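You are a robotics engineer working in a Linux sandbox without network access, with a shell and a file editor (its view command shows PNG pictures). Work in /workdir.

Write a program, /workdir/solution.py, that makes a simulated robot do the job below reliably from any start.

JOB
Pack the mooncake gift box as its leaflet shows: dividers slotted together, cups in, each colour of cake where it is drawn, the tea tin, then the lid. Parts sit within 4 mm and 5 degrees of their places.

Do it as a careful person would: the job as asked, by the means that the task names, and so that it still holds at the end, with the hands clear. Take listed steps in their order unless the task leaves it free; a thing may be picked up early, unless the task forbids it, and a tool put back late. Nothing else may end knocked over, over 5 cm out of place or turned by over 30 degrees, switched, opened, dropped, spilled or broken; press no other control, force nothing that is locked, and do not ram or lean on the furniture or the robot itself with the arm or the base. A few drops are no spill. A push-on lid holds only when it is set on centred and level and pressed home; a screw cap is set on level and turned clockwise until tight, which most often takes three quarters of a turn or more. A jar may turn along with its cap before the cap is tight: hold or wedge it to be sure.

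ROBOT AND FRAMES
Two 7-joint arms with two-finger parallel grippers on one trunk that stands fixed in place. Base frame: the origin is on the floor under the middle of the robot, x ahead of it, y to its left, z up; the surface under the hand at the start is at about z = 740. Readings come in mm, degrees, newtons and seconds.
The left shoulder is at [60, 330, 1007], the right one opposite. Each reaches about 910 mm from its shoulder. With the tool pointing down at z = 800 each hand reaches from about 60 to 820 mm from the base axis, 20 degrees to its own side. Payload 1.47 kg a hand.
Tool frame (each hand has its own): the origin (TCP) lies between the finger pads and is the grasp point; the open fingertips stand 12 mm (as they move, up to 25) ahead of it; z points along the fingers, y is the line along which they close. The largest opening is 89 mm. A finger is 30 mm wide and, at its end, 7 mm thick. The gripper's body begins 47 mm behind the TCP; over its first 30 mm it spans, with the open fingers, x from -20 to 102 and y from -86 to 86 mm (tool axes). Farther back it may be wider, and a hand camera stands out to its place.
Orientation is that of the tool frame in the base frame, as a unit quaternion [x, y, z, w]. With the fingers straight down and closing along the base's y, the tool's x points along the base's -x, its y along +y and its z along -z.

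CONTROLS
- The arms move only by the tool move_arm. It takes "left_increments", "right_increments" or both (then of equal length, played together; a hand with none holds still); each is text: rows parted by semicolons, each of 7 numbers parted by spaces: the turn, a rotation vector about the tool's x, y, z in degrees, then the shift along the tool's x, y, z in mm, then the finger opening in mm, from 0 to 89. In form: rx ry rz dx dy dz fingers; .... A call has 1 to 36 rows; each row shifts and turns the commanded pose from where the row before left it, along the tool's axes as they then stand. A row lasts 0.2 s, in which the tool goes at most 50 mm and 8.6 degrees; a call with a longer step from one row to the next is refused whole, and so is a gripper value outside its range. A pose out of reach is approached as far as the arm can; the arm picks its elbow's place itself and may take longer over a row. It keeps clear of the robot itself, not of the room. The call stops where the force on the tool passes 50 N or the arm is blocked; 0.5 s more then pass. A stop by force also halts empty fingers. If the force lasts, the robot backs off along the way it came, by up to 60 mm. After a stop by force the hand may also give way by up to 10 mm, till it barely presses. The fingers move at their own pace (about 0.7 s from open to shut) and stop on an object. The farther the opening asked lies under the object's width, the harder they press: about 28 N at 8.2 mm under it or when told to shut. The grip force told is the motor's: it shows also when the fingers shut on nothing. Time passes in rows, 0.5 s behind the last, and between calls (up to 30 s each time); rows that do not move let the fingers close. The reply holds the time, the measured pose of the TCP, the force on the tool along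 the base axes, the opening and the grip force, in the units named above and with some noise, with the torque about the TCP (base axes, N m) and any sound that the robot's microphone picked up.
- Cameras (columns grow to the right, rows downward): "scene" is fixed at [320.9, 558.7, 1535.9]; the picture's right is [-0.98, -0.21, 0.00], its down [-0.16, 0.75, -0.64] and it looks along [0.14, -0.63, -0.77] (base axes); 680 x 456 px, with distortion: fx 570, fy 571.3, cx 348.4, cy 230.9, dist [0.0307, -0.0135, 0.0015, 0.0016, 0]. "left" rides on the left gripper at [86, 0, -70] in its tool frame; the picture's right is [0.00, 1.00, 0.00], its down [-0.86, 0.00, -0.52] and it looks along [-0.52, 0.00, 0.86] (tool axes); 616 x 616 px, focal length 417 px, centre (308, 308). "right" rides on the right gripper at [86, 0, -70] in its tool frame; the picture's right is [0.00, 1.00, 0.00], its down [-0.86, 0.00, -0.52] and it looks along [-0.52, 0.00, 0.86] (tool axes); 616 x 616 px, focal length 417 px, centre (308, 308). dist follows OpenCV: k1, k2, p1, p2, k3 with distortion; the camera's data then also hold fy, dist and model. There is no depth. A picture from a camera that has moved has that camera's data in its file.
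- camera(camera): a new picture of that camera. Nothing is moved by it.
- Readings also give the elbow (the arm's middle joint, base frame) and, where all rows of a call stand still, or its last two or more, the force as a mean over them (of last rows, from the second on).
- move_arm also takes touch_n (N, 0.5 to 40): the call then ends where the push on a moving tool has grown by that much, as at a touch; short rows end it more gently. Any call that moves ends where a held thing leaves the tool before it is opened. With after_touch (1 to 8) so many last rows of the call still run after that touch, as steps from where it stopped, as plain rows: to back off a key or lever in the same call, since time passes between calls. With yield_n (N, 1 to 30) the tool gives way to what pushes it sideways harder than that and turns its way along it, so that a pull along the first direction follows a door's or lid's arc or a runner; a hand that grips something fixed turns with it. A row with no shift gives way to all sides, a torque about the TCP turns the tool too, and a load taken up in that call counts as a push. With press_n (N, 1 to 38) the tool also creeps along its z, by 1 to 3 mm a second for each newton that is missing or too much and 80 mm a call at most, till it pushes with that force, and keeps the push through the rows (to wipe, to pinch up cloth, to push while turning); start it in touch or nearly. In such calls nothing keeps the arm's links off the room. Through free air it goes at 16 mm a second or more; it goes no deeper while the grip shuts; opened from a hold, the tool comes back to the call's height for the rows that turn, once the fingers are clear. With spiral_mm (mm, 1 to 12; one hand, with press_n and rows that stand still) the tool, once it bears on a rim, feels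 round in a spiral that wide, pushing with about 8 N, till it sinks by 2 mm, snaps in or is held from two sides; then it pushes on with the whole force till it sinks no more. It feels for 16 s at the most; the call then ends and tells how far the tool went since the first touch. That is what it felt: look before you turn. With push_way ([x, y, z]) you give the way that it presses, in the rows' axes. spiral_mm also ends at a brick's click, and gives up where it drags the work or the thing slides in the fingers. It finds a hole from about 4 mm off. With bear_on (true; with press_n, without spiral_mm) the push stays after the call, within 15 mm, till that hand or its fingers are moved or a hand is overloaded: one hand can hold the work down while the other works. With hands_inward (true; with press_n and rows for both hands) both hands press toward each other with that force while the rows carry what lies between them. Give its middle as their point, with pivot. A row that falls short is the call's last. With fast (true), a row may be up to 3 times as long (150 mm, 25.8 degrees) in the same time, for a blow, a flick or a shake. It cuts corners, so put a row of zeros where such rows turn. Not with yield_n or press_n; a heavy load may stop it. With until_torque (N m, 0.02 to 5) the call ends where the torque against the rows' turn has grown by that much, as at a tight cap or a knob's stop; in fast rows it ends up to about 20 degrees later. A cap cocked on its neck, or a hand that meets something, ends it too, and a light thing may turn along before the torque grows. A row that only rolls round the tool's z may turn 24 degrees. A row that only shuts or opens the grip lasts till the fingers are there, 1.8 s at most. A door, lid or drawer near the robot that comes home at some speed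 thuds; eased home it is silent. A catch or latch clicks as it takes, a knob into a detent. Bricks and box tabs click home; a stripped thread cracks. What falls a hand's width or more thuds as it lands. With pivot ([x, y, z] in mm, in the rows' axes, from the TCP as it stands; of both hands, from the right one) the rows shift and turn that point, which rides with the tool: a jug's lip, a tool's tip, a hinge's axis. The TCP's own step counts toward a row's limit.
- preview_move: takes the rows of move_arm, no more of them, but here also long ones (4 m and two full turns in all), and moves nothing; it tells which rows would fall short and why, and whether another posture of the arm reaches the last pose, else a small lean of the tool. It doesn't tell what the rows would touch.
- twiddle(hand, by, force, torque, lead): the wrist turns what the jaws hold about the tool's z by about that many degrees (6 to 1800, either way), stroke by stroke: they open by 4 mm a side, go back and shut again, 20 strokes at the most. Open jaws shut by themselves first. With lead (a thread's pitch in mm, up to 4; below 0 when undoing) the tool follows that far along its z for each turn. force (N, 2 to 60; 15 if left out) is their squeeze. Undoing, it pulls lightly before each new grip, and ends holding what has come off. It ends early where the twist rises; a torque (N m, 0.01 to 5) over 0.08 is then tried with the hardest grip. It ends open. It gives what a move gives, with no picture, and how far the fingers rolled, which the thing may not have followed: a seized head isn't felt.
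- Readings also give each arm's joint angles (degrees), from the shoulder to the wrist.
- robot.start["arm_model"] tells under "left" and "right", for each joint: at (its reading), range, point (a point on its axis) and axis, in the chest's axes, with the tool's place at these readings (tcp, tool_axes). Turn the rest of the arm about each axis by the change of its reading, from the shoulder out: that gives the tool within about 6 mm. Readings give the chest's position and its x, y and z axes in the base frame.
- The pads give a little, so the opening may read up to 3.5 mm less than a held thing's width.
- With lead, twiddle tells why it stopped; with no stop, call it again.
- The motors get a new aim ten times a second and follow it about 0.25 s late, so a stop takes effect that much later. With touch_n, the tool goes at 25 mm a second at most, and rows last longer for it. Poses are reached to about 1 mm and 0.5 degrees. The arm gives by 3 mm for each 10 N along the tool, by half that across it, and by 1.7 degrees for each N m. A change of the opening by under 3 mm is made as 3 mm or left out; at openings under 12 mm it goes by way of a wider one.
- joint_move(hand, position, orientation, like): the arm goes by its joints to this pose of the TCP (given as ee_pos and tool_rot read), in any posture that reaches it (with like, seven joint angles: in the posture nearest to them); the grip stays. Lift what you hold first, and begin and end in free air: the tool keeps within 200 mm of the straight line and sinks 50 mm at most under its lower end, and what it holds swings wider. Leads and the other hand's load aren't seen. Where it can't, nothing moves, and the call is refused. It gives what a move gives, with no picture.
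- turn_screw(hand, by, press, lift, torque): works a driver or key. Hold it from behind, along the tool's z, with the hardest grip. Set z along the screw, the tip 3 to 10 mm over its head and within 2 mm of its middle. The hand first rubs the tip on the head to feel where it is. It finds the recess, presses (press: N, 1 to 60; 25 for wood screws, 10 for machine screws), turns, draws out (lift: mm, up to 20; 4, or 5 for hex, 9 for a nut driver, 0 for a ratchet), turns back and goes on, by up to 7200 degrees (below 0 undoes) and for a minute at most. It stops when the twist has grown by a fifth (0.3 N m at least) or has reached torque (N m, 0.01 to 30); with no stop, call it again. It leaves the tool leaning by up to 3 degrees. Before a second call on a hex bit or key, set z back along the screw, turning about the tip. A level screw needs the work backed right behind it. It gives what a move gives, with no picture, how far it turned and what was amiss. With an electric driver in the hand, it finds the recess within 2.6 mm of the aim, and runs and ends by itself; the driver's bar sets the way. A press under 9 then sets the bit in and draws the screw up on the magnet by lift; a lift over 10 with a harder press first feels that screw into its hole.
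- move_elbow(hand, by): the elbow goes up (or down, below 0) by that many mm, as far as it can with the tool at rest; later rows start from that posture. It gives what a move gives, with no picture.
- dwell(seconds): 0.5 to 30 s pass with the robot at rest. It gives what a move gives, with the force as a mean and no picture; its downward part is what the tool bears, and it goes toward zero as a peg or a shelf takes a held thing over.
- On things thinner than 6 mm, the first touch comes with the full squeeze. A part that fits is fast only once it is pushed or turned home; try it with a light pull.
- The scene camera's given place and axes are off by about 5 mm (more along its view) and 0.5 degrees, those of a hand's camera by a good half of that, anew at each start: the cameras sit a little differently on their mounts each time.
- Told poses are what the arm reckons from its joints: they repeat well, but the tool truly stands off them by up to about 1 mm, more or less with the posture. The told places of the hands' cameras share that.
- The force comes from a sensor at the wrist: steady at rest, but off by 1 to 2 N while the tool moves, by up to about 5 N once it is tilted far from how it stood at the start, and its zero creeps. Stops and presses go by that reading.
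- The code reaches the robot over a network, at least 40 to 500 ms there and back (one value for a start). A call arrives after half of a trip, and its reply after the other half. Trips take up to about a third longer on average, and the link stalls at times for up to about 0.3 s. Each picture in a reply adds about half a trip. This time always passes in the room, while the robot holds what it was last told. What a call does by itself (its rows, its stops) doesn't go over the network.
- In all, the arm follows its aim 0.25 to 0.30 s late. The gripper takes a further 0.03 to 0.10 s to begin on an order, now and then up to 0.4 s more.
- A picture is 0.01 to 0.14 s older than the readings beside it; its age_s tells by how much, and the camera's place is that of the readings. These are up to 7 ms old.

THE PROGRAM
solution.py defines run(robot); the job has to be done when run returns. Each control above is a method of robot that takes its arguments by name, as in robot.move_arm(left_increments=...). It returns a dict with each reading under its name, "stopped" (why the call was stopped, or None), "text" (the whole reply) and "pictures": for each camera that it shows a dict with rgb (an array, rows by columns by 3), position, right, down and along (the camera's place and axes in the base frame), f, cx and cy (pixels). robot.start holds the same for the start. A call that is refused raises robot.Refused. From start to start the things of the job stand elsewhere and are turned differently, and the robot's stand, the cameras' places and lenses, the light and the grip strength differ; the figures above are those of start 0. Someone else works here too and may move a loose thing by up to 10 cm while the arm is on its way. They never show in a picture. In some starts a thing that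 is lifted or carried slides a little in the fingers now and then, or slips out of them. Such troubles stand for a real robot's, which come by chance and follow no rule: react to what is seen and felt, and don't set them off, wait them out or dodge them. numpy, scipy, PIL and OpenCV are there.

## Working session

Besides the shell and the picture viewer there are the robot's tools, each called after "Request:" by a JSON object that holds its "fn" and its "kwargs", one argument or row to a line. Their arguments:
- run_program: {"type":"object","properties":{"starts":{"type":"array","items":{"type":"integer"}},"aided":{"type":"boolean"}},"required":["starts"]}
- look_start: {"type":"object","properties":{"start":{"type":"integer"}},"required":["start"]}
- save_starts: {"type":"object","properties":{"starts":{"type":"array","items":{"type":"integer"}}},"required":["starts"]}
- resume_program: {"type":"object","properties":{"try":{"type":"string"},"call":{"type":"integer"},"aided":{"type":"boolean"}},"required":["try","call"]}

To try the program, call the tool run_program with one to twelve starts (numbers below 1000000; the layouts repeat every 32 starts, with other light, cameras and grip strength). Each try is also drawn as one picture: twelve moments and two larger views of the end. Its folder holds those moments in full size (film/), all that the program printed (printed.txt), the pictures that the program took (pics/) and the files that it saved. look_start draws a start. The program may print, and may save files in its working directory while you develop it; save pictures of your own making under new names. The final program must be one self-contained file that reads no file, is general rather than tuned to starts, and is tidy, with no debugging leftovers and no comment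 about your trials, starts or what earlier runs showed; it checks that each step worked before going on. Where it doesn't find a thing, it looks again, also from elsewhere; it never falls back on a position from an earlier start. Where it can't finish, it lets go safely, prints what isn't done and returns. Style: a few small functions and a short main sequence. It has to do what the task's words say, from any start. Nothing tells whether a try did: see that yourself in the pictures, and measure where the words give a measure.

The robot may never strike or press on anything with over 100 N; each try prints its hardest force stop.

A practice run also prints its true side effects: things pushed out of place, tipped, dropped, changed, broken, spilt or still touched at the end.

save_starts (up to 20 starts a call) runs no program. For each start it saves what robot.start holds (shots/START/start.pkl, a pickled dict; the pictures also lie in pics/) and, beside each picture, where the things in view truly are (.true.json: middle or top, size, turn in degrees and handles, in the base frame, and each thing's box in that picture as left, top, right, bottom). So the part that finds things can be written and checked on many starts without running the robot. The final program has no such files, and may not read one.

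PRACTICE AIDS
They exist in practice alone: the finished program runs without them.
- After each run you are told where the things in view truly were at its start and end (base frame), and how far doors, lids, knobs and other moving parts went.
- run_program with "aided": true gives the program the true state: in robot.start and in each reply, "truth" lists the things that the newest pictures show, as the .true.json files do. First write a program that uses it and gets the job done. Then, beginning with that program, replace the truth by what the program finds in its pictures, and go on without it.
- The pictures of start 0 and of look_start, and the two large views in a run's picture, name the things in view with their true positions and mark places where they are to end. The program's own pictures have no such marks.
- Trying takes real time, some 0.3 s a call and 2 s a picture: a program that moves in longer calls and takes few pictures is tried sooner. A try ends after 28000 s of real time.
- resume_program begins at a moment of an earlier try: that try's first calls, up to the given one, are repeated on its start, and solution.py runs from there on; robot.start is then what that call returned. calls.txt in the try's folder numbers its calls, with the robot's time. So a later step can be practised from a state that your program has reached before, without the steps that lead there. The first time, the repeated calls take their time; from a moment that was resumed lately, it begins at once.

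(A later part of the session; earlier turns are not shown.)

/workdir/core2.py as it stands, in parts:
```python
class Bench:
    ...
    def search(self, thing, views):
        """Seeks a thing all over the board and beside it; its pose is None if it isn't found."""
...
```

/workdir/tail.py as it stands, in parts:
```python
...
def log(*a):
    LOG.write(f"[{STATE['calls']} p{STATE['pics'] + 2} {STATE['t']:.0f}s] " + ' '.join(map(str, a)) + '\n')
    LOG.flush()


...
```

Request:
{"fn": "run_program", "kwargs": {
  "starts": [0,1,2,11],
  "aided": true
}}

```text
start 0: the program ran to its end; ended at 1109 s after 549 calls; force stops 0; side effects: none; picture: runs/011_start0/film.png
truly, at the start (base frame, mm): long divider middle [491.0, 171.0, 770.0], turned -90.0 degrees; short divider middle [401.0, 170.0, 770.0], turned -90.0 degrees; short divider middle [446.0, 170.0, 770.0], turned -90.0 degrees; cake cup middle [658.0, -20.0, 761.0], turned -88.0 degrees; mooncake middle [468.0, -248.0, 767.0], turned 80.0 degrees; cake cup middle [685.0, -125.0, 761.0], turned 90.0 degrees; mooncake middle [365.0, -252.0, 765.0], turned -161.0 degrees; cake cup middle [656.0, -214.0, 761.0], turned 37.0 degrees; mooncake middle [560.0, -333.0, 767.0], turned -158.0 degrees; cake cup middle [388.0, -363.0, 761.0], turned 70.0 degrees; mooncake middle [389.0, -466.0, 762.0], turned 56.0 degrees; cake cup middle [588.0, -430.0, 761.0], turned 180.0 degrees; mooncake middle [548.0, -244.0, 767.0], turned -33.0 degrees; tea tin middle [709.0, -413.0, 772.0], turned 94.0 degrees; mooncake box lid middle [616.0, 157.0, 774.0], turned -90.0 degrees; mooncake box middle [488.0, -79.0, 776.0], turned -90.0 degrees
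truly, at the end (base frame, mm): long divider middle [489.0, -80.0, 774.0], turned -90.0 degrees; short divider middle [489.0, -44.0, 774.0], turned -180.0 degrees; short divider middle [489.0, -116.0, 774.0], turned -180.0 degrees; cake cup middle [525.0, -7.0, 765.0], turned -89.0 degrees; mooncake middle [468.0, -248.0, 767.0], turned 80.0 degrees; cake cup middle [524.0, -81.0, 765.0], turned 90.0 degrees; mooncake middle [365.0, -252.0, 764.0], turned -162.0 degrees; cake cup middle [525.0, -153.0, 765.0], turned 90.0 degrees; mooncake middle [558.0, -337.0, 767.0], turned -165.0 degrees; cake cup middle [452.0, -153.0, 765.0], turned 91.0 degrees; mooncake middle [389.0, -467.0, 762.0], turned 56.0 degrees; cake cup middle [452.0, -8.0, 765.0], turned -90.0 degrees; mooncake middle [548.0, -244.0, 767.0], turned -33.0 degrees; tea tin middle [709.0, -413.0, 772.0], turned 94.0 degrees; mooncake box lid middle [616.0, 157.0, 774.0], turned -90.0 degrees; staff t-shirt middle [705.0, 455.0, 784.0], its own corners (two of the hem, then the upper outer ends) [[611.0, 445.0, 744.0], [716.0, 474.0, 742.0], [626.0, 325.0, 752.0], [635.0, 514.0, 741.0]], the middle of its top edge [816.0, 423.0, 745.0], 12% lying open
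cup for the yellow cake: the hand met something on its way to the cup for the yellow cake
cup for the pink cake: the hand met something on its way to the cup for the pink cake
cup for the pink cake: the right arm fell short
cup for the white cake: the hand met something on its way to the cup for the white cake
yellow cake: the yellow cake does not go down
yellow cake: the yellow cake does not go down
yellow cake: the yellow cake does not go down
yellow cake: the yellow cake does not go down
yellow cake: the yellow cake does not go down
yellow cake: the yellow cake does not go down
yellow cake: the yellow cake does not go down
yellow cake: the yellow cake does not go down
Not done: yellow cake, pink cake, green cake, white cake, purple cake, tea tin, lid

start 1: the program ran to its end; ended at 660 s after 342 calls; force stops 0; side effects: none; picture: runs/011_start1/film.png
truly, at the start (base frame, mm): long divider middle [550.0, 258.0, 770.0], turned -90.0 degrees; short divider middle [460.0, 259.0, 770.0], turned -90.0 degrees; short divider middle [505.0, 258.0, 770.0], turned -90.0 degrees; cake cup middle [693.0, 52.0, 761.0], turned -90.0 degrees; mooncake middle [570.0, -349.0, 767.0], turned 83.0 degrees; cake cup middle [725.0, -93.0, 761.0], turned 170.0 degrees; mooncake middle [571.0, -193.0, 767.0], turned 162.0 degrees; cake cup middle [763.0, -374.0, 758.0], turned 80.0 degrees; mooncake middle [765.0, -282.0, 767.0], turned 82.0 degrees; cake cup middle [652.0, -215.0, 761.0], turned 127.0 degrees; mooncake middle [467.0, -316.0, 767.0], turned -34.0 degrees; cake cup middle [656.0, -330.0, 761.0], turned -99.0 degrees; mooncake middle [431.0, -33.0, 767.0], turned -178.0 degrees; tea tin middle [481.0, -236.0, 772.0], turned -90.0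 degrees; mooncake box lid middle [675.0, 242.0, 774.0], turned -90.0 degrees; mooncake box middle [543.0, 8.0, 776.0], turned -90.0 degrees
truly, at the end (base frame, mm): long divider middle [543.0, 8.0, 774.0], turned -91.0 degrees; short divider middle [543.0, 45.0, 774.0], turned 180.0 degrees; short divider middle [543.0, -28.0, 774.0], turned 180.0 degrees; cake cup middle [582.0, 82.0, 765.0], turned -90.0 degrees; mooncake middle [570.0, -349.0, 767.0], turned 83.0 degrees; cake cup middle [581.0, 7.0, 765.0], turned -90.0 degrees; mooncake middle [571.0, -193.0, 767.0], turned 162.0 degrees; cake cup middle [763.0, -374.0, 758.0], turned 80.0 degrees; mooncake middle [765.0, -282.0, 767.0], turned 82.0 degrees; cake cup middle [579.0, -65.0, 765.0], turned -180.0 degrees; mooncake middle [468.0, -316.0, 767.0], turned -34.0 degrees; cake cup middle [511.0, -65.0, 765.0], turned 0.0 degrees; mooncake middle [431.0, -33.0, 767.0], turned -178.0 degrees; tea tin middle [481.0, -236.0, 772.0], turned -90.0 degrees; mooncake box lid middle [675.0, 242.0, 774.0], turned -90.0 degrees
cup for the pink cake: the hand met something on its way to the cup for the pink cake
cup for the pink cake: the hand met something on its way to the cup for the pink cake
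cup for the white cake: the hand met something on its way to the cup for the white cake
cup for the white cake: the hand met something on its way to the cup for the white cake
cup for the white cake: the hand met something on its way to the cup for the white cake
cup for the white cake: the hand met something on its way to the cup for the white cake
cup for the white cake: the hand met something on its way to the cup for the white cake
cup for the white cake: the hand met something on its way to the cup for the white cake
cup for the white cake: the hand met something on its way to the cup for the white cake
Not done: cup for the white cake, cup for the purple cake, yellow cake, pink cake, green cake, white cake, purple cake, tea tin, lid

start 2: the program ran to its end; ended at 922 s after 606 calls; force stops 0; side effects: none; picture: runs/011_start2/film.png
truly, at the start (base frame, mm): long divider middle [542.0, 150.0, 770.0], turned -90.0 degrees; short divider middle [452.0, 150.0, 770.0], turned -90.0 degrees; short divider middle [497.0, 150.0, 770.0], turned -90.0 degrees; cake cup middle [722.0, -55.0, 761.0], turned 18.0 degrees; mooncake middle [572.0, -433.0, 767.0], turned 77.0 degrees; cake cup middle [666.0, -153.0, 761.0], turned -78.0 degrees; mooncake middle [574.0, -250.0, 767.0], turned 95.0 degrees; cake cup middle [688.0, -235.0, 761.0], turned -90.0 degrees; mooncake middle [562.0, -361.0, 767.0], turned 62.0 degrees; cake cup middle [682.0, -344.0, 761.0], turned -117.0 degrees; mooncake middle [409.0, -450.0, 763.0], turned -148.0 degrees; cake cup middle [658.0, -447.0, 761.0], turned 140.0 degrees; mooncake middle [762.0, -355.0, 767.0], turned -92.0 degrees; tea tin middle [478.0, -345.0, 772.0], turned -90.0 degrees;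 mooncake box lid middle [667.0, 135.0, 774.0], turned -90.0 degrees; mooncake box middle [538.0, -100.0, 776.0], turned -90.0 degrees
truly, at the end (base frame, mm): mooncake box lid middle [537.0, -98.0, 806.0], turned -90.0 degrees
yellow cake: the hand met something on its way to the yellow cake
white cake: the hand met something on its way to the white cake
purple cake: the hand met something on its way to the purple cake

start 11: the program ran to its end; ended at 937 s after 501 calls; force stops 0; side effects: none; picture: runs/011_start11/film.png
truly, at the start (base frame, mm): long divider middle [617.0, 91.0, 770.0], turned -95.0 degrees; short divider middle [528.0, 99.0, 770.0], turned -95.0 degrees; short divider middle [572.0, 95.0, 770.0], turned -95.0 degrees; cake cup middle [769.0, -120.0, 761.0], turned 62.0 degrees; mooncake middle [616.0, -502.0, 767.0], turned 61.0 degrees; cake cup middle [734.0, -217.0, 761.0], turned -95.0 degrees; mooncake middle [446.0, -314.0, 763.0], turned 126.0 degrees; cake cup middle [706.0, -548.0, 759.0], turned -11.0 degrees; mooncake middle [489.0, -518.0, 767.0], turned -115.0 degrees; cake cup middle [734.0, -324.0, 761.0], turned 39.0 degrees; mooncake middle [452.0, -230.0, 763.0], turned -16.0 degrees; cake cup middle [763.0, -476.0, 761.0], turned 87.0 degrees; mooncake middle [631.0, -328.0, 767.0], turned -90.0 degrees; tea tin middle [467.0, -434.0, 772.0], turned 12.0 degrees; mooncake box lid middle [740.0, 64.0, 774.0], turned -95.0 degrees; mooncake box middle [589.0, -158.0, 776.0], turned -95.0 degrees
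truly, at the end (base frame, mm): long divider middle [588.0, -158.0, 774.0], turned -95.0 degrees; short divider middle [585.0, -194.0, 774.0], turned -5.0 degrees; short divider middle [592.0, -121.0, 774.0], turned -5.0 degrees; cake cup middle [633.0, -88.0, 765.0], turned 83.0 degrees; mooncake middle [616.0, -502.0, 767.0], turned 61.0 degrees; cake cup middle [618.0, -234.0, 765.0], turned -96.0 degrees; mooncake middle [627.0, -164.0, 775.0], turned -148.0 degrees; cake cup middle [557.0, -81.0, 765.0], turned -5.0 degrees; mooncake middle [619.0, -233.0, 775.0], turned -75.0 degrees; cake cup middle [626.0, -162.0, 765.0], turned -5.0 degrees; mooncake middle [452.0, -230.0, 763.0], turned -16.0 degrees; cake cup middle [543.0, -227.0, 765.0], turned 84.0 degrees; mooncake middle [631.0, -328.0, 767.0], turned -90.0 degrees; tea tin middle [467.0, -434.0, 772.0], turned 12.0 degrees; mooncake box lid middle [740.0, 64.0, 774.0], turned -95.0 degrees; mooncake box middle [589.0, -157.0, 776.0], turned -95.0 degrees
cup for the green cake: the hand met something on its way to the cup for the green cake
cup for the white cake: the hand met something on its way to the cup for the white cake
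pink cake: the hand met something on its way to the pink cake
pink cake: found no steady way to take the pink cake
pink cake: the hand met something on its way to the pink cake
pink cake: the hand met something on its way to the pink cake
pink cake: the hand met something on its way to the pink cake
Not done: pink cake, green cake, white cake, purple cake, tea tin, lid
```

```bash
cd /workdir && cut -c1-230 runs/011_start2/log.txt | grep -v "track cup.*newest" | awk 'NR<=125'
```

```text
[11 p6 22s]   search board [ 594.8 -102.9  746. ] 0
[11 p6 22s]   search box [539.3 -97.1 776. ] 0
[17 p9 34s]   calib 0.95 [ 1.3 -1.9  0. ] [ 0.1  0.1 -0. ] [537.5 -99.7 776. ] tilt 0 ERR [-0.5  0.3  0. ] truetilt 0 dyaw 0.1
[24 p12 49s]   calib 0.97 [-0.2 -2.2  0.8] [ 0.1 -0.  -0. ] [ 537.3 -101.   776. ] tilt 0 ERR [-0.7 -1.   0. ] truetilt 0 dyaw -0.2
[24 p12 49s]   search lid [667.3 133.6 761.5] 0
[24 p12 49s]   search long divider [541.9 148.6 770. ] 0
[24 p12 49s]   search short divider [496.9 149.3 770. ] 0
[24 p12 49s]   search short divider [451.8 149.7 770. ] 0
[24 p12 49s]   search cup for the yellow cake [720.7 -54.8 761. ] 0
[24 p12 49s]   search cup for the pink cake [ 683.1 -343.6  761. ] 0
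[24 p12 49s]   search cup for the green cake [ 659.3 -446.9  761. ] 0
[24 p12 49s]   search cup for the white cake [ 688.5 -234.4  761. ] 0
[24 p12 49s]   search cup for the purple cake [ 664.9 -152.9  761. ] 0
[24 p12 49s]   search yellow cake [ 562.9 -360.7  767.5] 0
[24 p12 49s]   search pink cake [ 574.7 -249.4  767.5] 0
[24 p12 49s]   search green cake [ 573.3 -432.8  767.5] 0
[24 p12 49s]   search white cake NOT FOUND 
[24 p12 49s]   search purple cake [ 409.3 -449.9  759.7] 24
[24 p12 49s]   search tea tin [ 479.1 -345.2  772.5] 0
[28 p14 60s]   track long divider True 0.92/0.95 [541.9 149.8 770. ] tilt 0 ERR [-0.1 -0.2  0. ] truetilt 0 dyaw -0.2
[28 p14 60s] PLAN long divider left lean 0 [-22.6 112.4 447.3] [-43.4 133.2 582.2] to [ 537.3 -101.   774. ]
[35 p14 71s]   grip 0: 2.9 17.2 [541.8 131.1 796.7] [-0.2, 0.1, 0.3] [-27.7, 38.5, 55.2, 113.5, -41.3, 50.5, -40.5]
[38 p15 76s]   held long divider 0.80 moved [-0.8  0.2  0. ] [-0.   0.  -0.2] [ 537.1 -101.3  850. ] tilt 0 ERR [-0.9 -0.3 -1. ] truetilt 0 dyaw -0.6 | guess [ 537.3 -100.5  850. ] tilt 0 ERR [-0.7  0.5 -1. ] truetilt 0 dyaw -0.3
[38 p15 76s]   track box True 0.85/0.85 [ 536.8 -100.4  776. ] tilt 0 ERR [-1.2 -0.4  0. ] truetilt 0 dyaw -0.3
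[44 p15 86s]   grip 15: 14.7 0.0 [ 536.6 -120.4  801. ] [-0.2, 0.2, 0.2] [13.4, 58.5, 48.5, 73.3, -43.9, 67.1, -25.7]
[49 p17 92s]   track long divider True 0.79/0.61 [ 536.4 -101.5  774. ] tilt 0 ERR [-0.6 -0.5  0. ] truetilt 0 dyaw -0.4 togoal [-1.1  0.4  0. ]
[49 p17 92s] PACKED long divider
[53 p19 96s]   track short divider True 0.96/0.97 [497.  149.9 770. ] tilt 0 ERR [-0.  -0.1  0. ] truetilt 0 dyaw -0.2
[53 p19 96s] PLAN short divider left lean 0 [-25.2 115.  408.4] [-46.   45.7 575.1] to [ 536.6 -136.9  774. ]
[57 p19 104s]   grip 0: 2.9 17.2 [497.1 124.8 796.9] [0.3, -0.3, 0.5] [-31.4, 32.9, 58.9, 122.9, -40.3, 46.2, -36.8]
[60 p20 110s]   held short divider 0.85 moved [0.1 0.2 0. ] [-0.   0.  -0.3] [ 536.7 -136.9  850.8] tilt 0 ERR [ 0.7  0.1 -0.2] truetilt 0 dyaw -0.5 | guess [ 536.6 -137.1  850.8] tilt 0 ERR [ 0.6 -0.1 -0.2] truetilt 0 dyaw -0.2
[60 p20 110s]   track box True 0.78/0.78 [ 537.6 -100.9  776. ] tilt 0 ERR [ 0.6 -0.9  0. ] truetilt 0 dyaw -0.1
[64 p20 116s]    stop: stopped in row 11 (left hand): the force on the tool changed by as much as was asked; the commanded pose now lies on the row's line, as far along as the tool got [512.9, -137.4, 829.9] [0.1, -0.1, 0.1]
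[69 p20 121s]    stop: stopped in row 5 (left hand): the force on the tool changed by as much as was asked; the commanded pose now lies on the row's line, as far along as the tool got [513.8, -137.9, 844.7] [0.1, 0.2, 1.0]
[73 p20 126s]    stop: stopped in row 5 (left hand): the force on the tool changed by as much as was asked; the commanded pose now lies on the row's line, as far along as the tool got [511.0, -138.3, 844.6] [0.0, -0.4, 0.3]
[77 p20 133s]    stop: stopped in row 21 (left hand): the force on the tool changed by as much as was asked; the commanded pose now lies on the row's line, as far along as the tool got [512.2, -135.5, 801.3] [-0.3, 0.0, 1.0]
[78 p20 135s]   grip 15: 14.7 0.1 [ 512.3 -135.5  801.3] [0.0, -0.2, 0.1] [10.2, 62.8, 59.0, 75.2, -53.9, 71.0, -108.3]
[83 p22 140s]   track short divider True 0.73/0.53 [ 537.7 -135.3  774. ] tilt 0 ERR [ 0.7 -0.3  0. ] truetilt 0 dyaw 0.0 togoal [0.1 2.1 0. ]
[83 p22 140s] PACKED short divider
[87 p24 146s]   track short divider True 0.96/0.96 [451.8 150.1 770. ] tilt 0 ERR [-0.2  0.1  0. ] truetilt 0 dyaw -0.2
[87 p24 146s] PLAN short divider left lean 0 [-27.6 117.5 368.1] [-41.1  41.  526.1] to [537.7 -64.4 774. ]
[94 p24 157s]   grip 0: 2.9 17.7 [452.  125.3 797. ] [0.0, -0.4, 0.1] [-32.0, 22.9, 59.1, 132.8, -31.8, 39.4, -39.5]
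[97 p25 163s]   held short divider 0.91 moved [0.3 0.2 0. ] [-0.   0.  -0.2] [538.5 -64.  850.8] tilt 0 ERR [ 0.5  0.  -0.2] truetilt 0 dyaw -0.3 | guess [538.1 -64.1 850.8] tilt 0 ERR [ 0.1 -0.1 -0.2] truetilt 0 dyaw -0.1
[97 p25 163s]   track box True 0.67/0.67 [537.8 -98.9 776. ] tilt 0 ERR [0.8 0.1 0. ] truetilt 0 dyaw -0.0
[103 p25 173s]   grip 15: 14.7 0.0 [512.6 -63.  800.5] [0.3, -0.2, 0.2] [-2.7, 54.6, 59.0, 92.1, -51.2, 63.6, -109.6]
[108 p27 178s]   track short divider True 0.72/0.49 [538.4 -63.1 774. ] tilt 0 ERR [ 1.4 -0.1  0. ] truetilt 0 dyaw 0.3 togoal [ 0.5 -0.8  0. ]
[108 p27 178s] PACKED short divider
[113 p29 189s]   track cup for the yellow cake True 0.86/0.87 [721.6 -54.9 761. ] tilt 0 ERR [-0.4  0.1  0. ] truetilt 0 dyaw -0.0
[113 p29 189s] PLAN cup for the yellow cake right lean 7 [ 22.8 175.2 608.2] [ 18.1 161.8 432. ] to [ 575.  -171.9  765. ]
[119 p29 200s]   grip 34: 34.3 0.1 [718.4 -56.5 781.8] [0.0, 0.2, 0.6] [14.7, 57.3, 13.7, 63.9, -15.5, 53.3, 12.4]
[122 p30 206s]   held cup for the yellow cake 0.70 moved [3.6 0.1 0.8] [-0.2  2.5  0.1] [ 570.9 -172.3  841.3] tilt 3 ERR [-1.1 -0.3  1.3] truetilt 1 dyaw 0.9 | guess [ 574.5 -172.2  840.5] tilt 0 ERR [ 2.5 -0.2  0.5] truetilt 1 d
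[122 p30 206s]   track box True 0.85/0.85 [537.2 -99.7 776. ] tilt 0 ERR [ 0.2 -0.7  0. ] truetilt 0 dyaw 0.2
[127 p30 215s]    stop: stopped in row 21 (right hand): the force on the tool changed by as much as was asked; the commanded pose now lies on the row's line, as far along as the tool got [575.7, -172.4, 786.6] [-0.1, 0.3, 0.7]
[128 p30 216s]   grip 22: 22.4 0.0 [ 576.2 -173.   786.4] [-0.2, 0.1, 0.8] [5.3, 26.2, 12.4, 116.0, -12.3, 34.8, 26.1]
[133 p32 221s]   track cup for the yellow cake True 0.62/0.55 [ 573.4 -173.5  765. ] tilt 0 ERR [ 0.4 -0.5  0. ] truetilt 0 dyaw 0.2 togoal [-1.3 -0.9  0. ]
[133 p32 221s] PACKED cup for the yellow cake
[137 p34 226s]   track cup for the pink cake True 0.83/0.81 [ 681.8 -344.1  761. ] tilt 0 ERR [-0.2 -0.1  0. ] truetilt 0 dyaw 0.1
[137 p34 226s] PLAN cup for the pink cake right lean 0 [ -1.3 154.4 546.4] [ 24.1 156.1 488.3] to [574.4 -99.6 765. ]
[141 p34 235s]   grip 34: 33.7 0.1 [ 681.9 -344.2  782.4] [0.4, 0.3, 0.2] [-4.6, 42.0, 4.2, 88.0, -3.9, 50.4, 28.1]
[144 p35 241s]   held cup for the pink cake 0.70 moved [1.2 1.  0.2] [-0.5  0.4 -0.2] [ 573.1 -100.7  843.6] tilt 1 ERR [-0.9 -0.7 -0.4] truetilt 0 dyaw 0.2 | guess [574.4 -99.7 843.5] tilt 0 ERR [ 0.4  0.3 -0.5] truetilt 0 dyaw 0
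[144 p35 241s]   track box True 0.81/0.81 [536.9 -99.7 776. ] tilt 0 ERR [-0.1 -0.7  0. ] truetilt 0 dyaw 0.3
[147 p35 249s]   grip 22: 22.0 0.1 [575.  -98.2 786.5] [0.0, -0.1, 0.3] [11.4, 32.7, 14.5, 104.5, -11.5, 44.9, 31.1]
[152 p37 254s]   track cup for the pink cake True 0.69/0.66 [574.1 -99.2 765. ] tilt 0 ERR [ 0.1 -0.2  0. ] truetilt 0 dyaw -0.1 togoal [-0.   0.2  0. ]
[152 p37 254s] PACKED cup for the pink cake
[156 p39 259s]   track cup for the green cake True 0.85/0.80 [ 657.8 -446.7  761. ] tilt 0 ERR [-0.2  0.3  0. ] truetilt 0 dyaw -0.1
[156 p39 259s] PLAN cup for the green cake right lean 0 [-11.1 151.  533.6] [ 30.6 149.8 521.3] to [573.7 -26.5 765. ]
[163 p39 269s]   grip 34: 34.1 0.0 [ 658.8 -446.9  781.5] [-0.1, -0.1, -0.3] [-12.0, 39.5, 1.2, 92.4, -1.0, 47.9, 29.9]
[166 p40 276s]   held cup for the green cake 0.70 moved [0.8 0.9 1.6] [-0.6  0.8 -0.3] [572.6 -27.8 845. ] tilt 1 ERR [-0.4 -0.8 -0. ] truetilt 1 dyaw -0.7 | guess [573.4 -26.9 843.4] tilt 0 ERR [ 0.4  0.1 -1.6] truetilt 1 dyaw -0
[166 p40 276s]   track box True 0.79/0.79 [537.2 -99.4 776. ] tilt 0 ERR [ 0.2 -0.4  0. ] truetilt 0 dyaw 0.4
[170 p40 286s]   grip 22: 22.0 0.0 [573.7 -25.1 785.3] [-0.5, -0.1, 2.7] [19.3, 38.6, 13.9, 94.5, -11.7, 49.4, 37.6]
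[175 p42 291s]   track cup for the green cake True 0.58/0.56 [573.2 -25.8 765. ] tilt 0 ERR [0.2 0.2 0. ] truetilt 0 dyaw -0.1 togoal [-0.8  0.4  0. ]
[175 p42 291s] PACKED cup for the green cake
[179 p44 295s]   track cup for the white cake True 0.83/0.82 [ 687.7 -234.9  761. ] tilt 0 ERR [-0.3  0.1  0. ] truetilt 0 dyaw 0.1
[179 p44 295s] PLAN cup for the white cake right lean 0 [  8.6 171.5 559.3] [ 19.6 160.7 392.5] to [ 500.4 -172.6  765. ]
[183 p44 304s]   grip 34: 33.7 0.0 [ 688.2 -235.1  782.1] [-0.2, 0.3, -0.2] [1.3, 44.7, 9.7, 83.9, -8.7, 52.0, 13.4]
[186 p45 309s]   held cup for the white cake 0.59 moved [2.6 0.5 0.6] [-0.1  0.1 -0.3] [ 497.5 -173.3  842. ] tilt 0 ERR [-2.5 -0.3  0. ] truetilt 0 dyaw -0.2 | guess [ 500.1 -172.8  841.5] tilt 0 ERR [ 0.1  0.2 -0.5] truetilt 0 d
[186 p45 309s]   track box True 0.75/0.75 [ 536.5 -100.   776. ] tilt 0 ERR [-0.5 -1.   0. ] truetilt 0 dyaw 0.1
[192 p45 319s]   grip 22: 21.6 0.1 [ 501.3 -172.7  785.6] [0.0, 0.2, 0.3] [6.0, 17.4, 13.5, 128.7, -7.2, 34.5, 24.2]
[197 p47 324s]   track cup for the white cake True 0.67/0.59 [ 501.4 -173.6  765. ] tilt 0 ERR [ 0.4 -0.6  0. ] truetilt 0 dyaw 0.4 togoal [ 2.  -0.5  0. ]
[197 p47 324s] PACKED cup for the white cake
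[201 p49 328s]   track cup for the purple cake True 0.84/0.87 [ 666.1 -153.2  761. ] tilt 0 ERR [ 0.1 -0.2  0. ] truetilt 0 dyaw 0.2
[201 p49 328s] PLAN cup for the purple cake right lean 0 [ 16.2 175.9 555.8] [ 34.6 145.5 458.1] to [499.1 -27.1 765. ]
[208 p49 339s]   grip 34: 33.2 0.0 [ 665.8 -153.1  782.5] [0.0, 0.1, 0.3] [5.4, 44.2, 14.1, 85.7, -12.4, 51.3, 11.1]
[211 p50 344s]   held cup for the purple cake 0.59 moved [ 2.8  0.  -0.5] [-0.1  1.3 -0.1] [496.6 -27.  841.7] tilt 2 ERR [-2.4  1.  -1.3] truetilt 0 dyaw 0.1 | guess [499.4 -27.  842.3] tilt 0 ERR [ 0.4  1.  -0.7] truetilt 0 dyaw
[211 p50 344s]   track box True 0.74/0.74 [537.4 -99.4 776. ] tilt 0 ERR [ 0.4 -0.4  0. ] truetilt 0 dyaw 0.3
[214 p50 352s]   grip 22: 21.6 0.1 [502.2 -26.9 786.5] [0.2, -0.2, 0.4] [18.8, 28.5, 16.5, 111.6, -10.6, 42.3, 40.7]
[219 p52 357s]   track cup for the purple cake True 0.61/0.53 [501.4 -27.3 765. ] tilt 0 ERR [ 0.4 -0.3  0. ] truetilt 0 dyaw -0.4 togoal [ 1.6 -0.7  0. ]
[219 p52 357s] PACKED cup for the purple cake
[223 p54 362s]   track yellow cake True 0.86/0.87 [ 561.7 -361.2  767.5] tilt 0 ERR [-0.3 -0.2  0.5] truetilt 0
[223 p54 362s] PLAN yellow cake right lean 0 [ -3.6 161.1 427.9] [ 17.  118.3 464.3] to [ 575.1 -172.2  774. ]
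[230 p54 373s]   grip 41: 43.1 4.9 [ 562.2 -360.6  792.8] [0.4, -0.1, 0.6] [-3.4, 21.4, 0.0, 120.3, -0.5, 38.7, 19.0]
[233 p55 378s]   held yellow cake 0.70 moved [ 1.4  0.3 -0.8] [ 0.2 -1.1 -0. ] [ 574.5 -172.1  851.2] tilt 1 ERR [-1.5  0.9 -0.8] truetilt 1 | guess [ 575.7 -172.9  852. ] tilt 0 ERR [-0.3  0.1  0. ] truetilt 1
[233 p55 378s]   track box True 0.90/0.90 [537.  -99.2 776. ] tilt 0 ERR [-0.  -0.2  0. ] truetilt 0 dyaw 0.3
[235 p55 385s]    stop: stopped in row 20 (right hand): the force on the tool changed by as much as was asked; the commanded pose now lies on the row's line, as far along as the tool got [576.4, -173.0, 801.1] [0.1, 0.4, 0.8]
[236 p55 386s]   grip 50: 49.5 0.1 [ 576.4 -173.   801.1] [-0.1, 0.6, 0.0] [11.7, 25.6, 5.9, 112.3, -5.5, 41.6, 65.7]
[241 p57 391s]   track yellow cake True 0.73/0.79 [ 575.  -173.6  776. ] tilt 11 ERR [-1.   0.4  1. ] truetilt 0 togoal [ 0.4 -1.6  2.5]
[245 p59 396s]   track yellow cake True 0.77/0.67 [ 576.4 -174.6  776.3] tilt 3 ERR [ 0.4 -0.6  1.3] truetilt 0 togoal [ 1.8 -2.6  2.8]
[245 p59 396s] PLAN yellow cake right lean 0 [ 16.3 163.9 449.5] [ 17.  118.2 463.9] to [ 574.6 -172.   774. ]
[247 p59 401s]    stop: stopped in row 14 (right hand): the force on the tool changed by as much as was asked; the commanded pose now lies on the row's line, as far along as the tool got [574.7, -175.4, 821.9] [-0.6, 0.2, 1.4]
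[248 p59 402s] TROUBLE the hand met something on its way to the yellow cake
[259 p63 418s]   track box True 0.80/0.76 [537.5 -99.4 776. ] tilt 0
[259 p63 418s]   track lid True 0.75/0.50 [667.1 133.8 761.5] tilt 0 ERR [ 0.1 -1.2  0. ] truetilt 0 dyaw -0.1
[259 p63 418s]   track yellow cake True 0.67/0.61 [ 576.3 -172.3  773.5] tilt 0 ERR [ 0.3  1.7 -1.5] truetilt 0 togoal [ 1.4 -0.1  0. ]
[259 p63 418s]   track pink cake True 0.90/0.91 [ 574.1 -249.2  767.5] tilt 0 ERR [0.1 0.8 0.5] truetilt 0
[259 p63 418s]   track green cake True 0.87/0.94 [ 572.6 -432.3  767.5] tilt 0 ERR [0.6 0.7 0.5] truetilt 0
[259 p63 418s]   track purple cake True 0.90/0.97 [ 408.8 -449.5  761. ] tilt 24 ERR [-0.2  0.5 -2. ] truetilt 23
[259 p63 418s]   track tea tin True 0.83/0.96 [ 478.7 -345.1  772.5] tilt 0 ERR [ 0.7 -0.1  0.5] truetilt 0
[259 p63 418s]   search white cake NOT FOUND 
[259 p63 418s] PACKED yellow cake
[263 p65 424s]   track pink cake True 0.82/0.85 [ 573.4 -249.2  767.5] tilt 0 ERR [-0.6  0.8  0.5] truetilt 0
[263 p65 424s] PLAN pink cake right lean 0 [  8.9  81.1 444.9] [ 24.1  21.  489.5] to [574.7 -99.3 774. ]
[269 p65 436s]   grip 41: 43.1 4.4 [ 573.3 -249.3  793.7] [-1.0, 0.1, 2.3] [1.2, 23.9, 8.1, 116.5, -5.5, 40.1, 102.6]
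[272 p66 440s]   held pink cake 0.71 moved [ 0.9  0.3 -1.6] [ 0.2 -1.  -0. ] [574.7 -98.2 849.8] tilt 1 ERR [ 0.7  1.8 -0.2] truetilt 0 | guess [574.3 -99.1 851.3] tilt 0 ERR [0.3 0.9 1.3] truetilt 0
[272 p66 440s]   track box True 0.77/0.77 [537.  -99.2 776. ] tilt 0 ERR [ 0.  -0.2  0. ] truetilt 0 dyaw 0.5
[278 p66 450s]   grip 50: 49.5 0.1 [573.4 -99.9 800.4] [0.0, -0.1, -0.5] [18.1, 30.3, 6.9, 104.5, -5.3, 46.3, 162.6]
[283 p68 455s]   track pink cake True 0.64/0.70 [ 572.7 -100.1  777.1] tilt 1 ERR [-0.3  0.9  2.1] truetilt 0 togoal [-1.6 -1.2  3.6]
[287 p70 458s]   track pink cake True 0.63/0.57 [573.  -99.8 776.6] tilt 1 ERR [-0.   1.2  1.6] truetilt 0 togoal [-1.3 -0.9  3.1]
[287 p70 458s] PLAN pink cake right lean 0 [ 24.3  21.1 481.9] [ 24.2  21.3 489.3] to [574.3 -98.9 774. ]
[294 p70 469s]   grip 41: 43.1 4.8 [ 572.4 -100.2  802. ] [0.0, 0.1, 0.2] [17.8, 29.0, 7.1, 106.9, -5.5, 43.6, 162.6]
[297 p71 473s]   held pink cake 0.72 moved [ 1.6  0.4 -1.8] [ 0.3 -0.6 -0. ] [575.5 -97.  849.6] tilt 0 ERR [ 0.5  2.  -0.4] truetilt 1 | guess [574.7 -98.4 851.3] tilt 0 ERR [-0.3  0.6  1.3] truetilt 1
[297 p71 473s]   track box True 0.76/0.76 [537.3 -98.9 776. ] tilt 0 ERR [0.3 0.1 0. ] truetilt 0 dyaw 0.5
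[302 p71 481s]    stop: stopped in row 19 (right hand): the force on the tool changed by as much as was asked; the commanded pose now lies on the row's line, as far along as the tool got [574.7, -99.9, 802.0] [-0.2, 0.1, 0.6]
[303 p71 483s]   grip 50: 49.5 0.0 [ 573.8 -100.3  802. ] [-0.1, 0.3, -0.3] [18.9, 29.9, 5.9, 104.8, -4.7, 46.0, 161.9]
[308 p73 488s]   track pink cake True 0.64/0.69 [575.1 -98.2 776.1] tilt 16 ERR [0.1 2.8 1.1] truetilt 0 togoal [0.5 0.4 2.6]
[312 p75 492s]   track pink cake True 0.68/0.64 [573.6 -99.3 775.4] tilt 9 ERR [-1.4  1.7  0.4] truetilt 0 togoal [-1.  -0.7  1.9]
```

```bash
cd /workdir && cat > lg.py <<'E'
import sys,re
f,a,b=sys.argv[1],int(sys.argv[2]),int(sys.argv[3])
prev=None
for l in open(f'runs/{f}/log.txt'):
    m=re.match(r'\[(\d+) p(\d+) (\d+)s\] (.*)',l)
    if not m: print(l.rstrip()); continue
    c=int(m[1]); t=m[4]
    if not a<=c<=b: continue
    if len(sys.argv)>4 and not re.search(sys.argv[4],t): continue
    key=(m[1],m[2])
    if 'track' in t and key==prev and 'True' in t and 'togoal' not in t and 'box' not in t: continue
    if 'track' in t: prev=key
    t=re.sub(r'stopped in (row \d+) \(\w+ hand\): the force on the tool changed by as much as was asked[^\[]*',r'touch \1 ',t)
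    t=re.sub(r'(grip .*\]) \[[^\[]*\]$',r'\1',t); t=t.replace('cup for the ','cup/').replace('truetilt','tt'); t=re.sub(r'\| guess \[[^\]]*\] tilt \d+','| g',t)
    t=re.sub(r'\s+',' ',t).replace('[ ','[').replace(' ]',']')
    print(m[1],'p'+m[2],t[:200])
E
python3 lg.py 011_start2 400 700 'white|tin|lid|stop|TROUBLE|grip|END' | tail -52; echo; python3 lg.py 011_start1 100 230 | head -50
```

```text
400 p96  track lid True 0.74/0.54 [667.4 133.5 761.5] tilt 0 ERR [0.4 -1.5 0.] tt 0 dyaw -0.2
400 p96  search white cake [762.3 -354.3 770.6] 2
404 p98  track white cake True 0.46/0.42 [761.7 -353.8 767.5] tilt 0 ERR [-0.3 1.2 0.5] tt 0
404 p98 PLAN white cake right lean 7 [-4. 49. 604.8] [21.3 204.1 424.9] to [500.9 -172.4 774.]
411 p98  grip 41: 42.9 3.0 [759.5 -355.5 793.6] [-0.1, 0.0, 0.9]
414 p99  held white cake 0.55 moved [0.4 0.2 -0.9] [0.1 1.2 0.] [502.1 -172.3 851.7] tilt 1 ERR [0.1 -0.3 0.7] tt 0 | g ERR [0.2 0.2 1.6] tt 0
419 p99  stop: touch row 19 [503.6, -169.8, 800.8] [-0.4, 0.5, 0.8]
420 p99  grip 50: 50.4 0.0 [503.6 -169.8 800.9] [-0.3, 0.5, 0.2]
425 p101  track white cake True 0.70/0.71 [501.8 -172.6 776.5] tilt 2 ERR [0.8 -0.6 1.5] tt 0 togoal [0.9 0.3 3.]
429 p103  track white cake True 0.74/0.70 [502.1 -172.4 776.9] tilt 2 ERR [1.1 -0.4 1.9] tt 0 togoal [1.2 0.4 3.4]
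429 p103 PLAN white cake right lean 0 [18.8 206.6 388.2] [19.6 205.9 393.9] to [500.9 -172.9 774.]
431 p103  stop: touch row 14 [501.1, -174.7, 821.4] [-0.4, 0.3, 0.1]
432 p103 TROUBLE the hand met something on its way to the white cake
443 p107  track lid True 0.75/0.48 [667.3 133.4 761.5] tilt 0 ERR [0.3 -1.6 0.] tt 0 dyaw -0.1
443 p107  track white cake True 0.70/0.85 [500.8 -171.2 773.5] tilt 0 ERR [-0.2 1.8 -1.5] tt 0 togoal [0.1 1.8 0.]
443 p107 PACKED white cake
452 p109  grip 41: 42.9 4.5 [399.1 -452. 785.7] [-0.6, 0.4, 0.7]
460 p110  stop: touch row 19 [501.8, -28.0, 800.2] [-0.1, 0.3, 0.2]
461 p110  grip 50: 49.5 0.2 [501.8 -27.9 800.3] [-0.1, 0.6, 0.5]
477 p114  grip 41: 42.9 3.8 [498.8 -26.8 802.4] [-0.6, 0.5, 0.0]
485 p115  stop: touch row 20 [501.1, -27.1, 801.5] [-0.4, 0.5, 1.2]
486 p115  grip 50: 49.5 0.2 [500.9 -27.2 801.3] [-0.3, 0.6, 0.1]
502 p119  grip 41: 42.9 3.9 [501.1 -28.7 802.3] [0.0, 0.7, 1.1]
510 p120  stop: touch row 20 [502.6, -28.2, 802.3] [-0.2, 0.3, 0.3]
511 p120  grip 50: 49.5 0.1 [502.6 -28.2 802.3] [-0.1, 0.4, 0.0]
522 p124  stop: touch row 15 [502.9, -30.8, 812.7] [-0.2, 0.8, 1.0]
523 p124 TROUBLE the hand met something on its way to the purple cake
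534 p128  track lid True 0.72/0.50 [668. 133.9 761.5] tilt 0 ERR [1. -1.1 0.] tt 0 dyaw -0.2
547 p132  grip 41: 42.9 4.0 [500.4 -27.6 802.1] [0.0, 0.7, 1.0]
555 p133  stop: touch row 19 [499.2, -26.1, 802.4] [-0.2, 0.6, 0.8]
556 p133  grip 50: 49.5 0.0 [499.3 -26.1 802.4] [0.0, 0.9, 0.2]
565 p137  track tea tin True 0.90/0.88 [478.3 -345.1 772.5] tilt 0 ERR [0.3 -0.1 0.5] tt 0
565 p137 PLAN tea tin right lean 0 [-2.1 137.1 345.9] [27.7 130.1 423.5] to [499.2 -99.6 780.]
569 p137  grip 50: 53.2 19.3 [478.1 -345.2 807.9] [0.4, -0.2, 0.3]
572 p138  held tea tin 0.77 moved [0.2 0.5 0.5] [0.3 1.6 -0.] [498.6 -99.3 858.5] tilt 1 ERR [-0.4 -0.3 0.5] tt 0 | g ERR [0.1 0.1 -0.] tt 0
577 p138  stop: touch row 19 [500.6, -99.9, 814.9] [0.0, 0.2, 1.2]
578 p138  grip 59: 58.7 0.2 [500.6 -99.9 814.9] [0.1, 0.4, 0.6]
583 p140  track tea tin True 0.68/0.77 [499.3 -99.9 776.5] tilt 0 ERR [0.3 0.1 0.5] tt 0 togoal [-0.3 0.3 0.]
583 p140 PACKED tea tin
589 p142  track lid True 0.82/0.73 [667.5 133.5 761.5] tilt 0 ERR [0.5 -1.5 0.] tt 0 dyaw -0.0
589 p142 PLAN lid left lean 0 [-17.9 287.9 564.3] [-42.1 312.5 571.2] to [536.8 -99.9 793.5]
593 p142  grip 0: 24.0 19.7 [667.2 133.6 803.7] [0.0, -0.5, 0.2]
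596 p143  held lid 0.58 moved [-0.1 -0.4 0.4] [-0.4 0. 0.5] [536.5 -100.4 871.5] tilt 0 ERR [-0.5 -1.3 -0.] tt 0 dyaw -0.1 | g ERR [-0.4 -1. -0.4] tt 0 dyaw -0.5
599 p143  stop: touch row 9 [536.7, -100.2, 836.3] [0.2, -1.0, 0.2]
600 p143  grip 40: 40.5 0.2 [537.1 -99.7 836.2] [0.2, -0.6, 0.6]
605 p145  track lid True 0.91/0.97 [537. -99.9 793.5] tilt 0 ERR [-0. -1.9 0.] tt 0 dyaw 0.4 togoal [0.2 0. 0.]
605 p145 PACKED lid
606 p145 END cpu 28.680888111999998

100 p29  track cup/yellow cake True 0.88/0.86 [652.1 -215. 761.] tilt 0 ERR [0.1 -0. 0.] tt 0 dyaw -0.3
100 p29 PLAN cup/yellow cake right lean 0 [11. 115.7 527.5] [26.9 152.7 509.] to [581. -65.3 765.]
104 p29  grip 34: 33.3 0.1 [652.4 -215. 782.2] [0.1, 0.1, 0.0]
107 p30  held cup/yellow cake 0.55 moved [0.3 0.6 1.7] [-0.2 1.1 -0.4] [580.3 -65.4 844.5] tilt 1 ERR [0.3 -0.4 1.5] tt 0 dyaw -0.9 | g ERR [0.6 0.1 -0.2] tt 0 dyaw -0.5
107 p30  track box True 0.86/0.86 [543.1 7. 776.] tilt 0 ERR [0.1 -1. 0.] tt 0 dyaw -0.5
112 p30  stop: touch row 20 [579.4, -65.2, 785.9] [0.6, 0.6, 0.6]
113 p30  grip 22: 21.6 0.0 [579.5 -65.2 786.2] [0.7, 0.6, 1.0]
118 p32  track cup/yellow cake True 0.59/0.53 [578.7 -66.2 765.] tilt 0 ERR [-0.3 -1.2 0.] tt 0 dyaw -0.0 togoal [-1.1 0.1 0.]
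118 p32 PACKED cup/yellow cake
122 p34  track cup/pink cake True 0.86/0.85 [725.2 -94.6 761.] tilt 0 ERR [0.2 -1.6 0.] tt 0 dyaw 0.2
122 p34 PLAN cup/pink cake right lean 7 [20.9 149.3 601.5] [34.7 144.9 517.1] to [580.4 6.7 765.]
124 p34  stop: touch row 16 [722.6, -93.8, 783.7] [0.5, 0.7, 0.4]
125 p34 TROUBLE the hand met something on its way to the cup/pink cake
136 p38  track box True 0.67/0.58 [544.7 8.5 776.] tilt 0
140 p40  track cup/pink cake True 0.67/0.71 [725.2 -93.3 761.] tilt 0 ERR [0.2 -0.3 0.] tt 0 dyaw 0.0
140 p40 PLAN cup/pink cake right lean 7 [17.2 62.8 614.6] [31.4 148.4 575.1] to [581.9 8.3 765.]
142 p40  stop: touch row 17 [726.0, -96.0, 783.7] [0.4, 0.0, 0.7]
143 p40 TROUBLE the hand met something on its way to the cup/pink cake
154 p44  track box True 0.70/0.69 [544.7 7.4 776.] tilt 0
154 p44  track white cake False 0.37/0.40 [431.3 -32.8 767.5] tilt 0 ERR [0.3 0.2 0.5] tt 0
154 p44  search white cake NOT FOUND 
158 p46  track cup/pink cake True 0.71/0.71 [725.6 -93.4 761.] tilt 0 ERR [0.6 0.6 0.] tt 0 dyaw 0.3
158 p46 PLAN cup/pink cake right lean 7 [17.2 63.1 615.1] [31.3 148.6 574.7] to [582. 7.3 765.]
165 p46  grip 34: 33.3 0.2 [724.5 -96.4 783.5] [0.3, 0.2, -0.3]
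168 p47  held cup/pink cake 0.67 moved [1.2 0.7 -0.4] [-0.5 2.1 -0.5] [580.4 6.7 839.5] tilt 2 ERR [-0.6 -1.3 0.5] tt 0 dyaw -0.8 | g ERR [0.6 -0.6 0.9] tt 0 dyaw -0.2
168 p47  track box True 0.87/0.87 [543.2 7.2 776.] tilt 0 ERR [0.2 -0.8 0.] tt 0 dyaw -0.5
170 p47  stop: touch row 20 [585.4, 7.8, 786.5] [0.3, 0.7, 0.9]
171 p47  grip 22: 22.1 0.1 [585.3 7.1 787.9] [0.0, -0.4, 2.9]
176 p49  track cup/pink cake True 0.64/0.50 [581.3 5.8 765.] tilt 0 ERR [0.3 -1.2 0.] tt 0 dyaw -0.7 togoal [0.9 -1. 0.]
176 p49 PACKED cup/pink cake
182 p51  track cup/green cake True 0.86/0.87 [693.4 51.7 761.] tilt 0 ERR [0.4 -0.3 0.] tt 0 dyaw -0.4
182 p51 PLAN cup/green cake left lean 0 [-23.7 203.3 616.2] [-25.7 205.2 502.6] to [581. 79.9 765.]
187 p51  grip 34: 33.6 0.1 [693.2 51.8 782.1] [-0.2, 0.2, -0.1]
190 p52  held cup/green cake 0.53 moved [0.6 0.2 1.3] [-0.1 1.2 -0.3] [580.5 80.1 843.4] tilt 1 ERR [-0.5 -0.9 0.4] tt 0 dyaw -0.4 | g ERR [0.1 -0.7 -0.8] tt 0 dyaw -0.1
190 p52  track box True 0.81/0.81 [543. 8.1 776.] tilt 0 ERR [0. 0.1 0.] tt 0 dyaw -0.2
193 p52  grip 22: 21.6 0.1 [582.4 81.2 785.9] [0.0, 0.0, 0.9]
198 p54  track cup/green cake True 0.69/0.65 [582.5 81.4 765.] tilt 0 ERR [0.5 -0.6 0.] tt 0 dyaw -0.2 togoal [1.9 0.4 0.]
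198 p54 PACKED cup/green cake
204 p56  track cup/white cake True 0.88/0.84 [656.4 -329.7 761.] tilt 0 ERR [0.4 0.3 0.] tt 0 dyaw -0.3
204 p56 PLAN cup/white cake right lean 0 [0. 80.7 520.8] [30.8 149. 443.2] to [505.5 -64.8 765.]
211 p56  grip 34: 33.3 0.3 [655.8 -329.5 782.3] [0.8, 0.6, -0.2]
214 p57  held cup/white cake 0.48 moved [2.6 0.1 -1.] [-0.3 2.6 0.1] [502. -65.4 840.5] tilt 3 ERR [-3. -0.4 -1.5] tt 1 dyaw 0.1 | g ERR [-0.5 -0.3 -0.5] tt 1 dyaw 0.0
214 p57  track box True 0.75/0.75 [543.9 6.9 776.] tilt 0 ERR [0.9 -1.1 0.] tt 0 dyaw -0.5
220 p57  grip 22: 22.1 0.1 [510. -65.6 786.9] [0.5, 0.4, 0.1]
225 p59  track cup/white cake True 0.63/0.50 [509.4 -66.4 765.] tilt 0 ERR [0.4 -0.4 0.] tt 0 dyaw 0.5 togoal [3.4 -0.6 0.]
229 p61  track cup/white cake True 0.68/0.82 [509.8 -66.5 765.] tilt 0 ERR [0.8 -0.5 0.] tt 0 dyaw 0.4 togoal [3.8 -0.7 0.]
229 p61 PLAN cup/white cake right lean 0 [30.4 149. 446.] [30.7 148.8 443.1] to [506. -65.8 765.]
```

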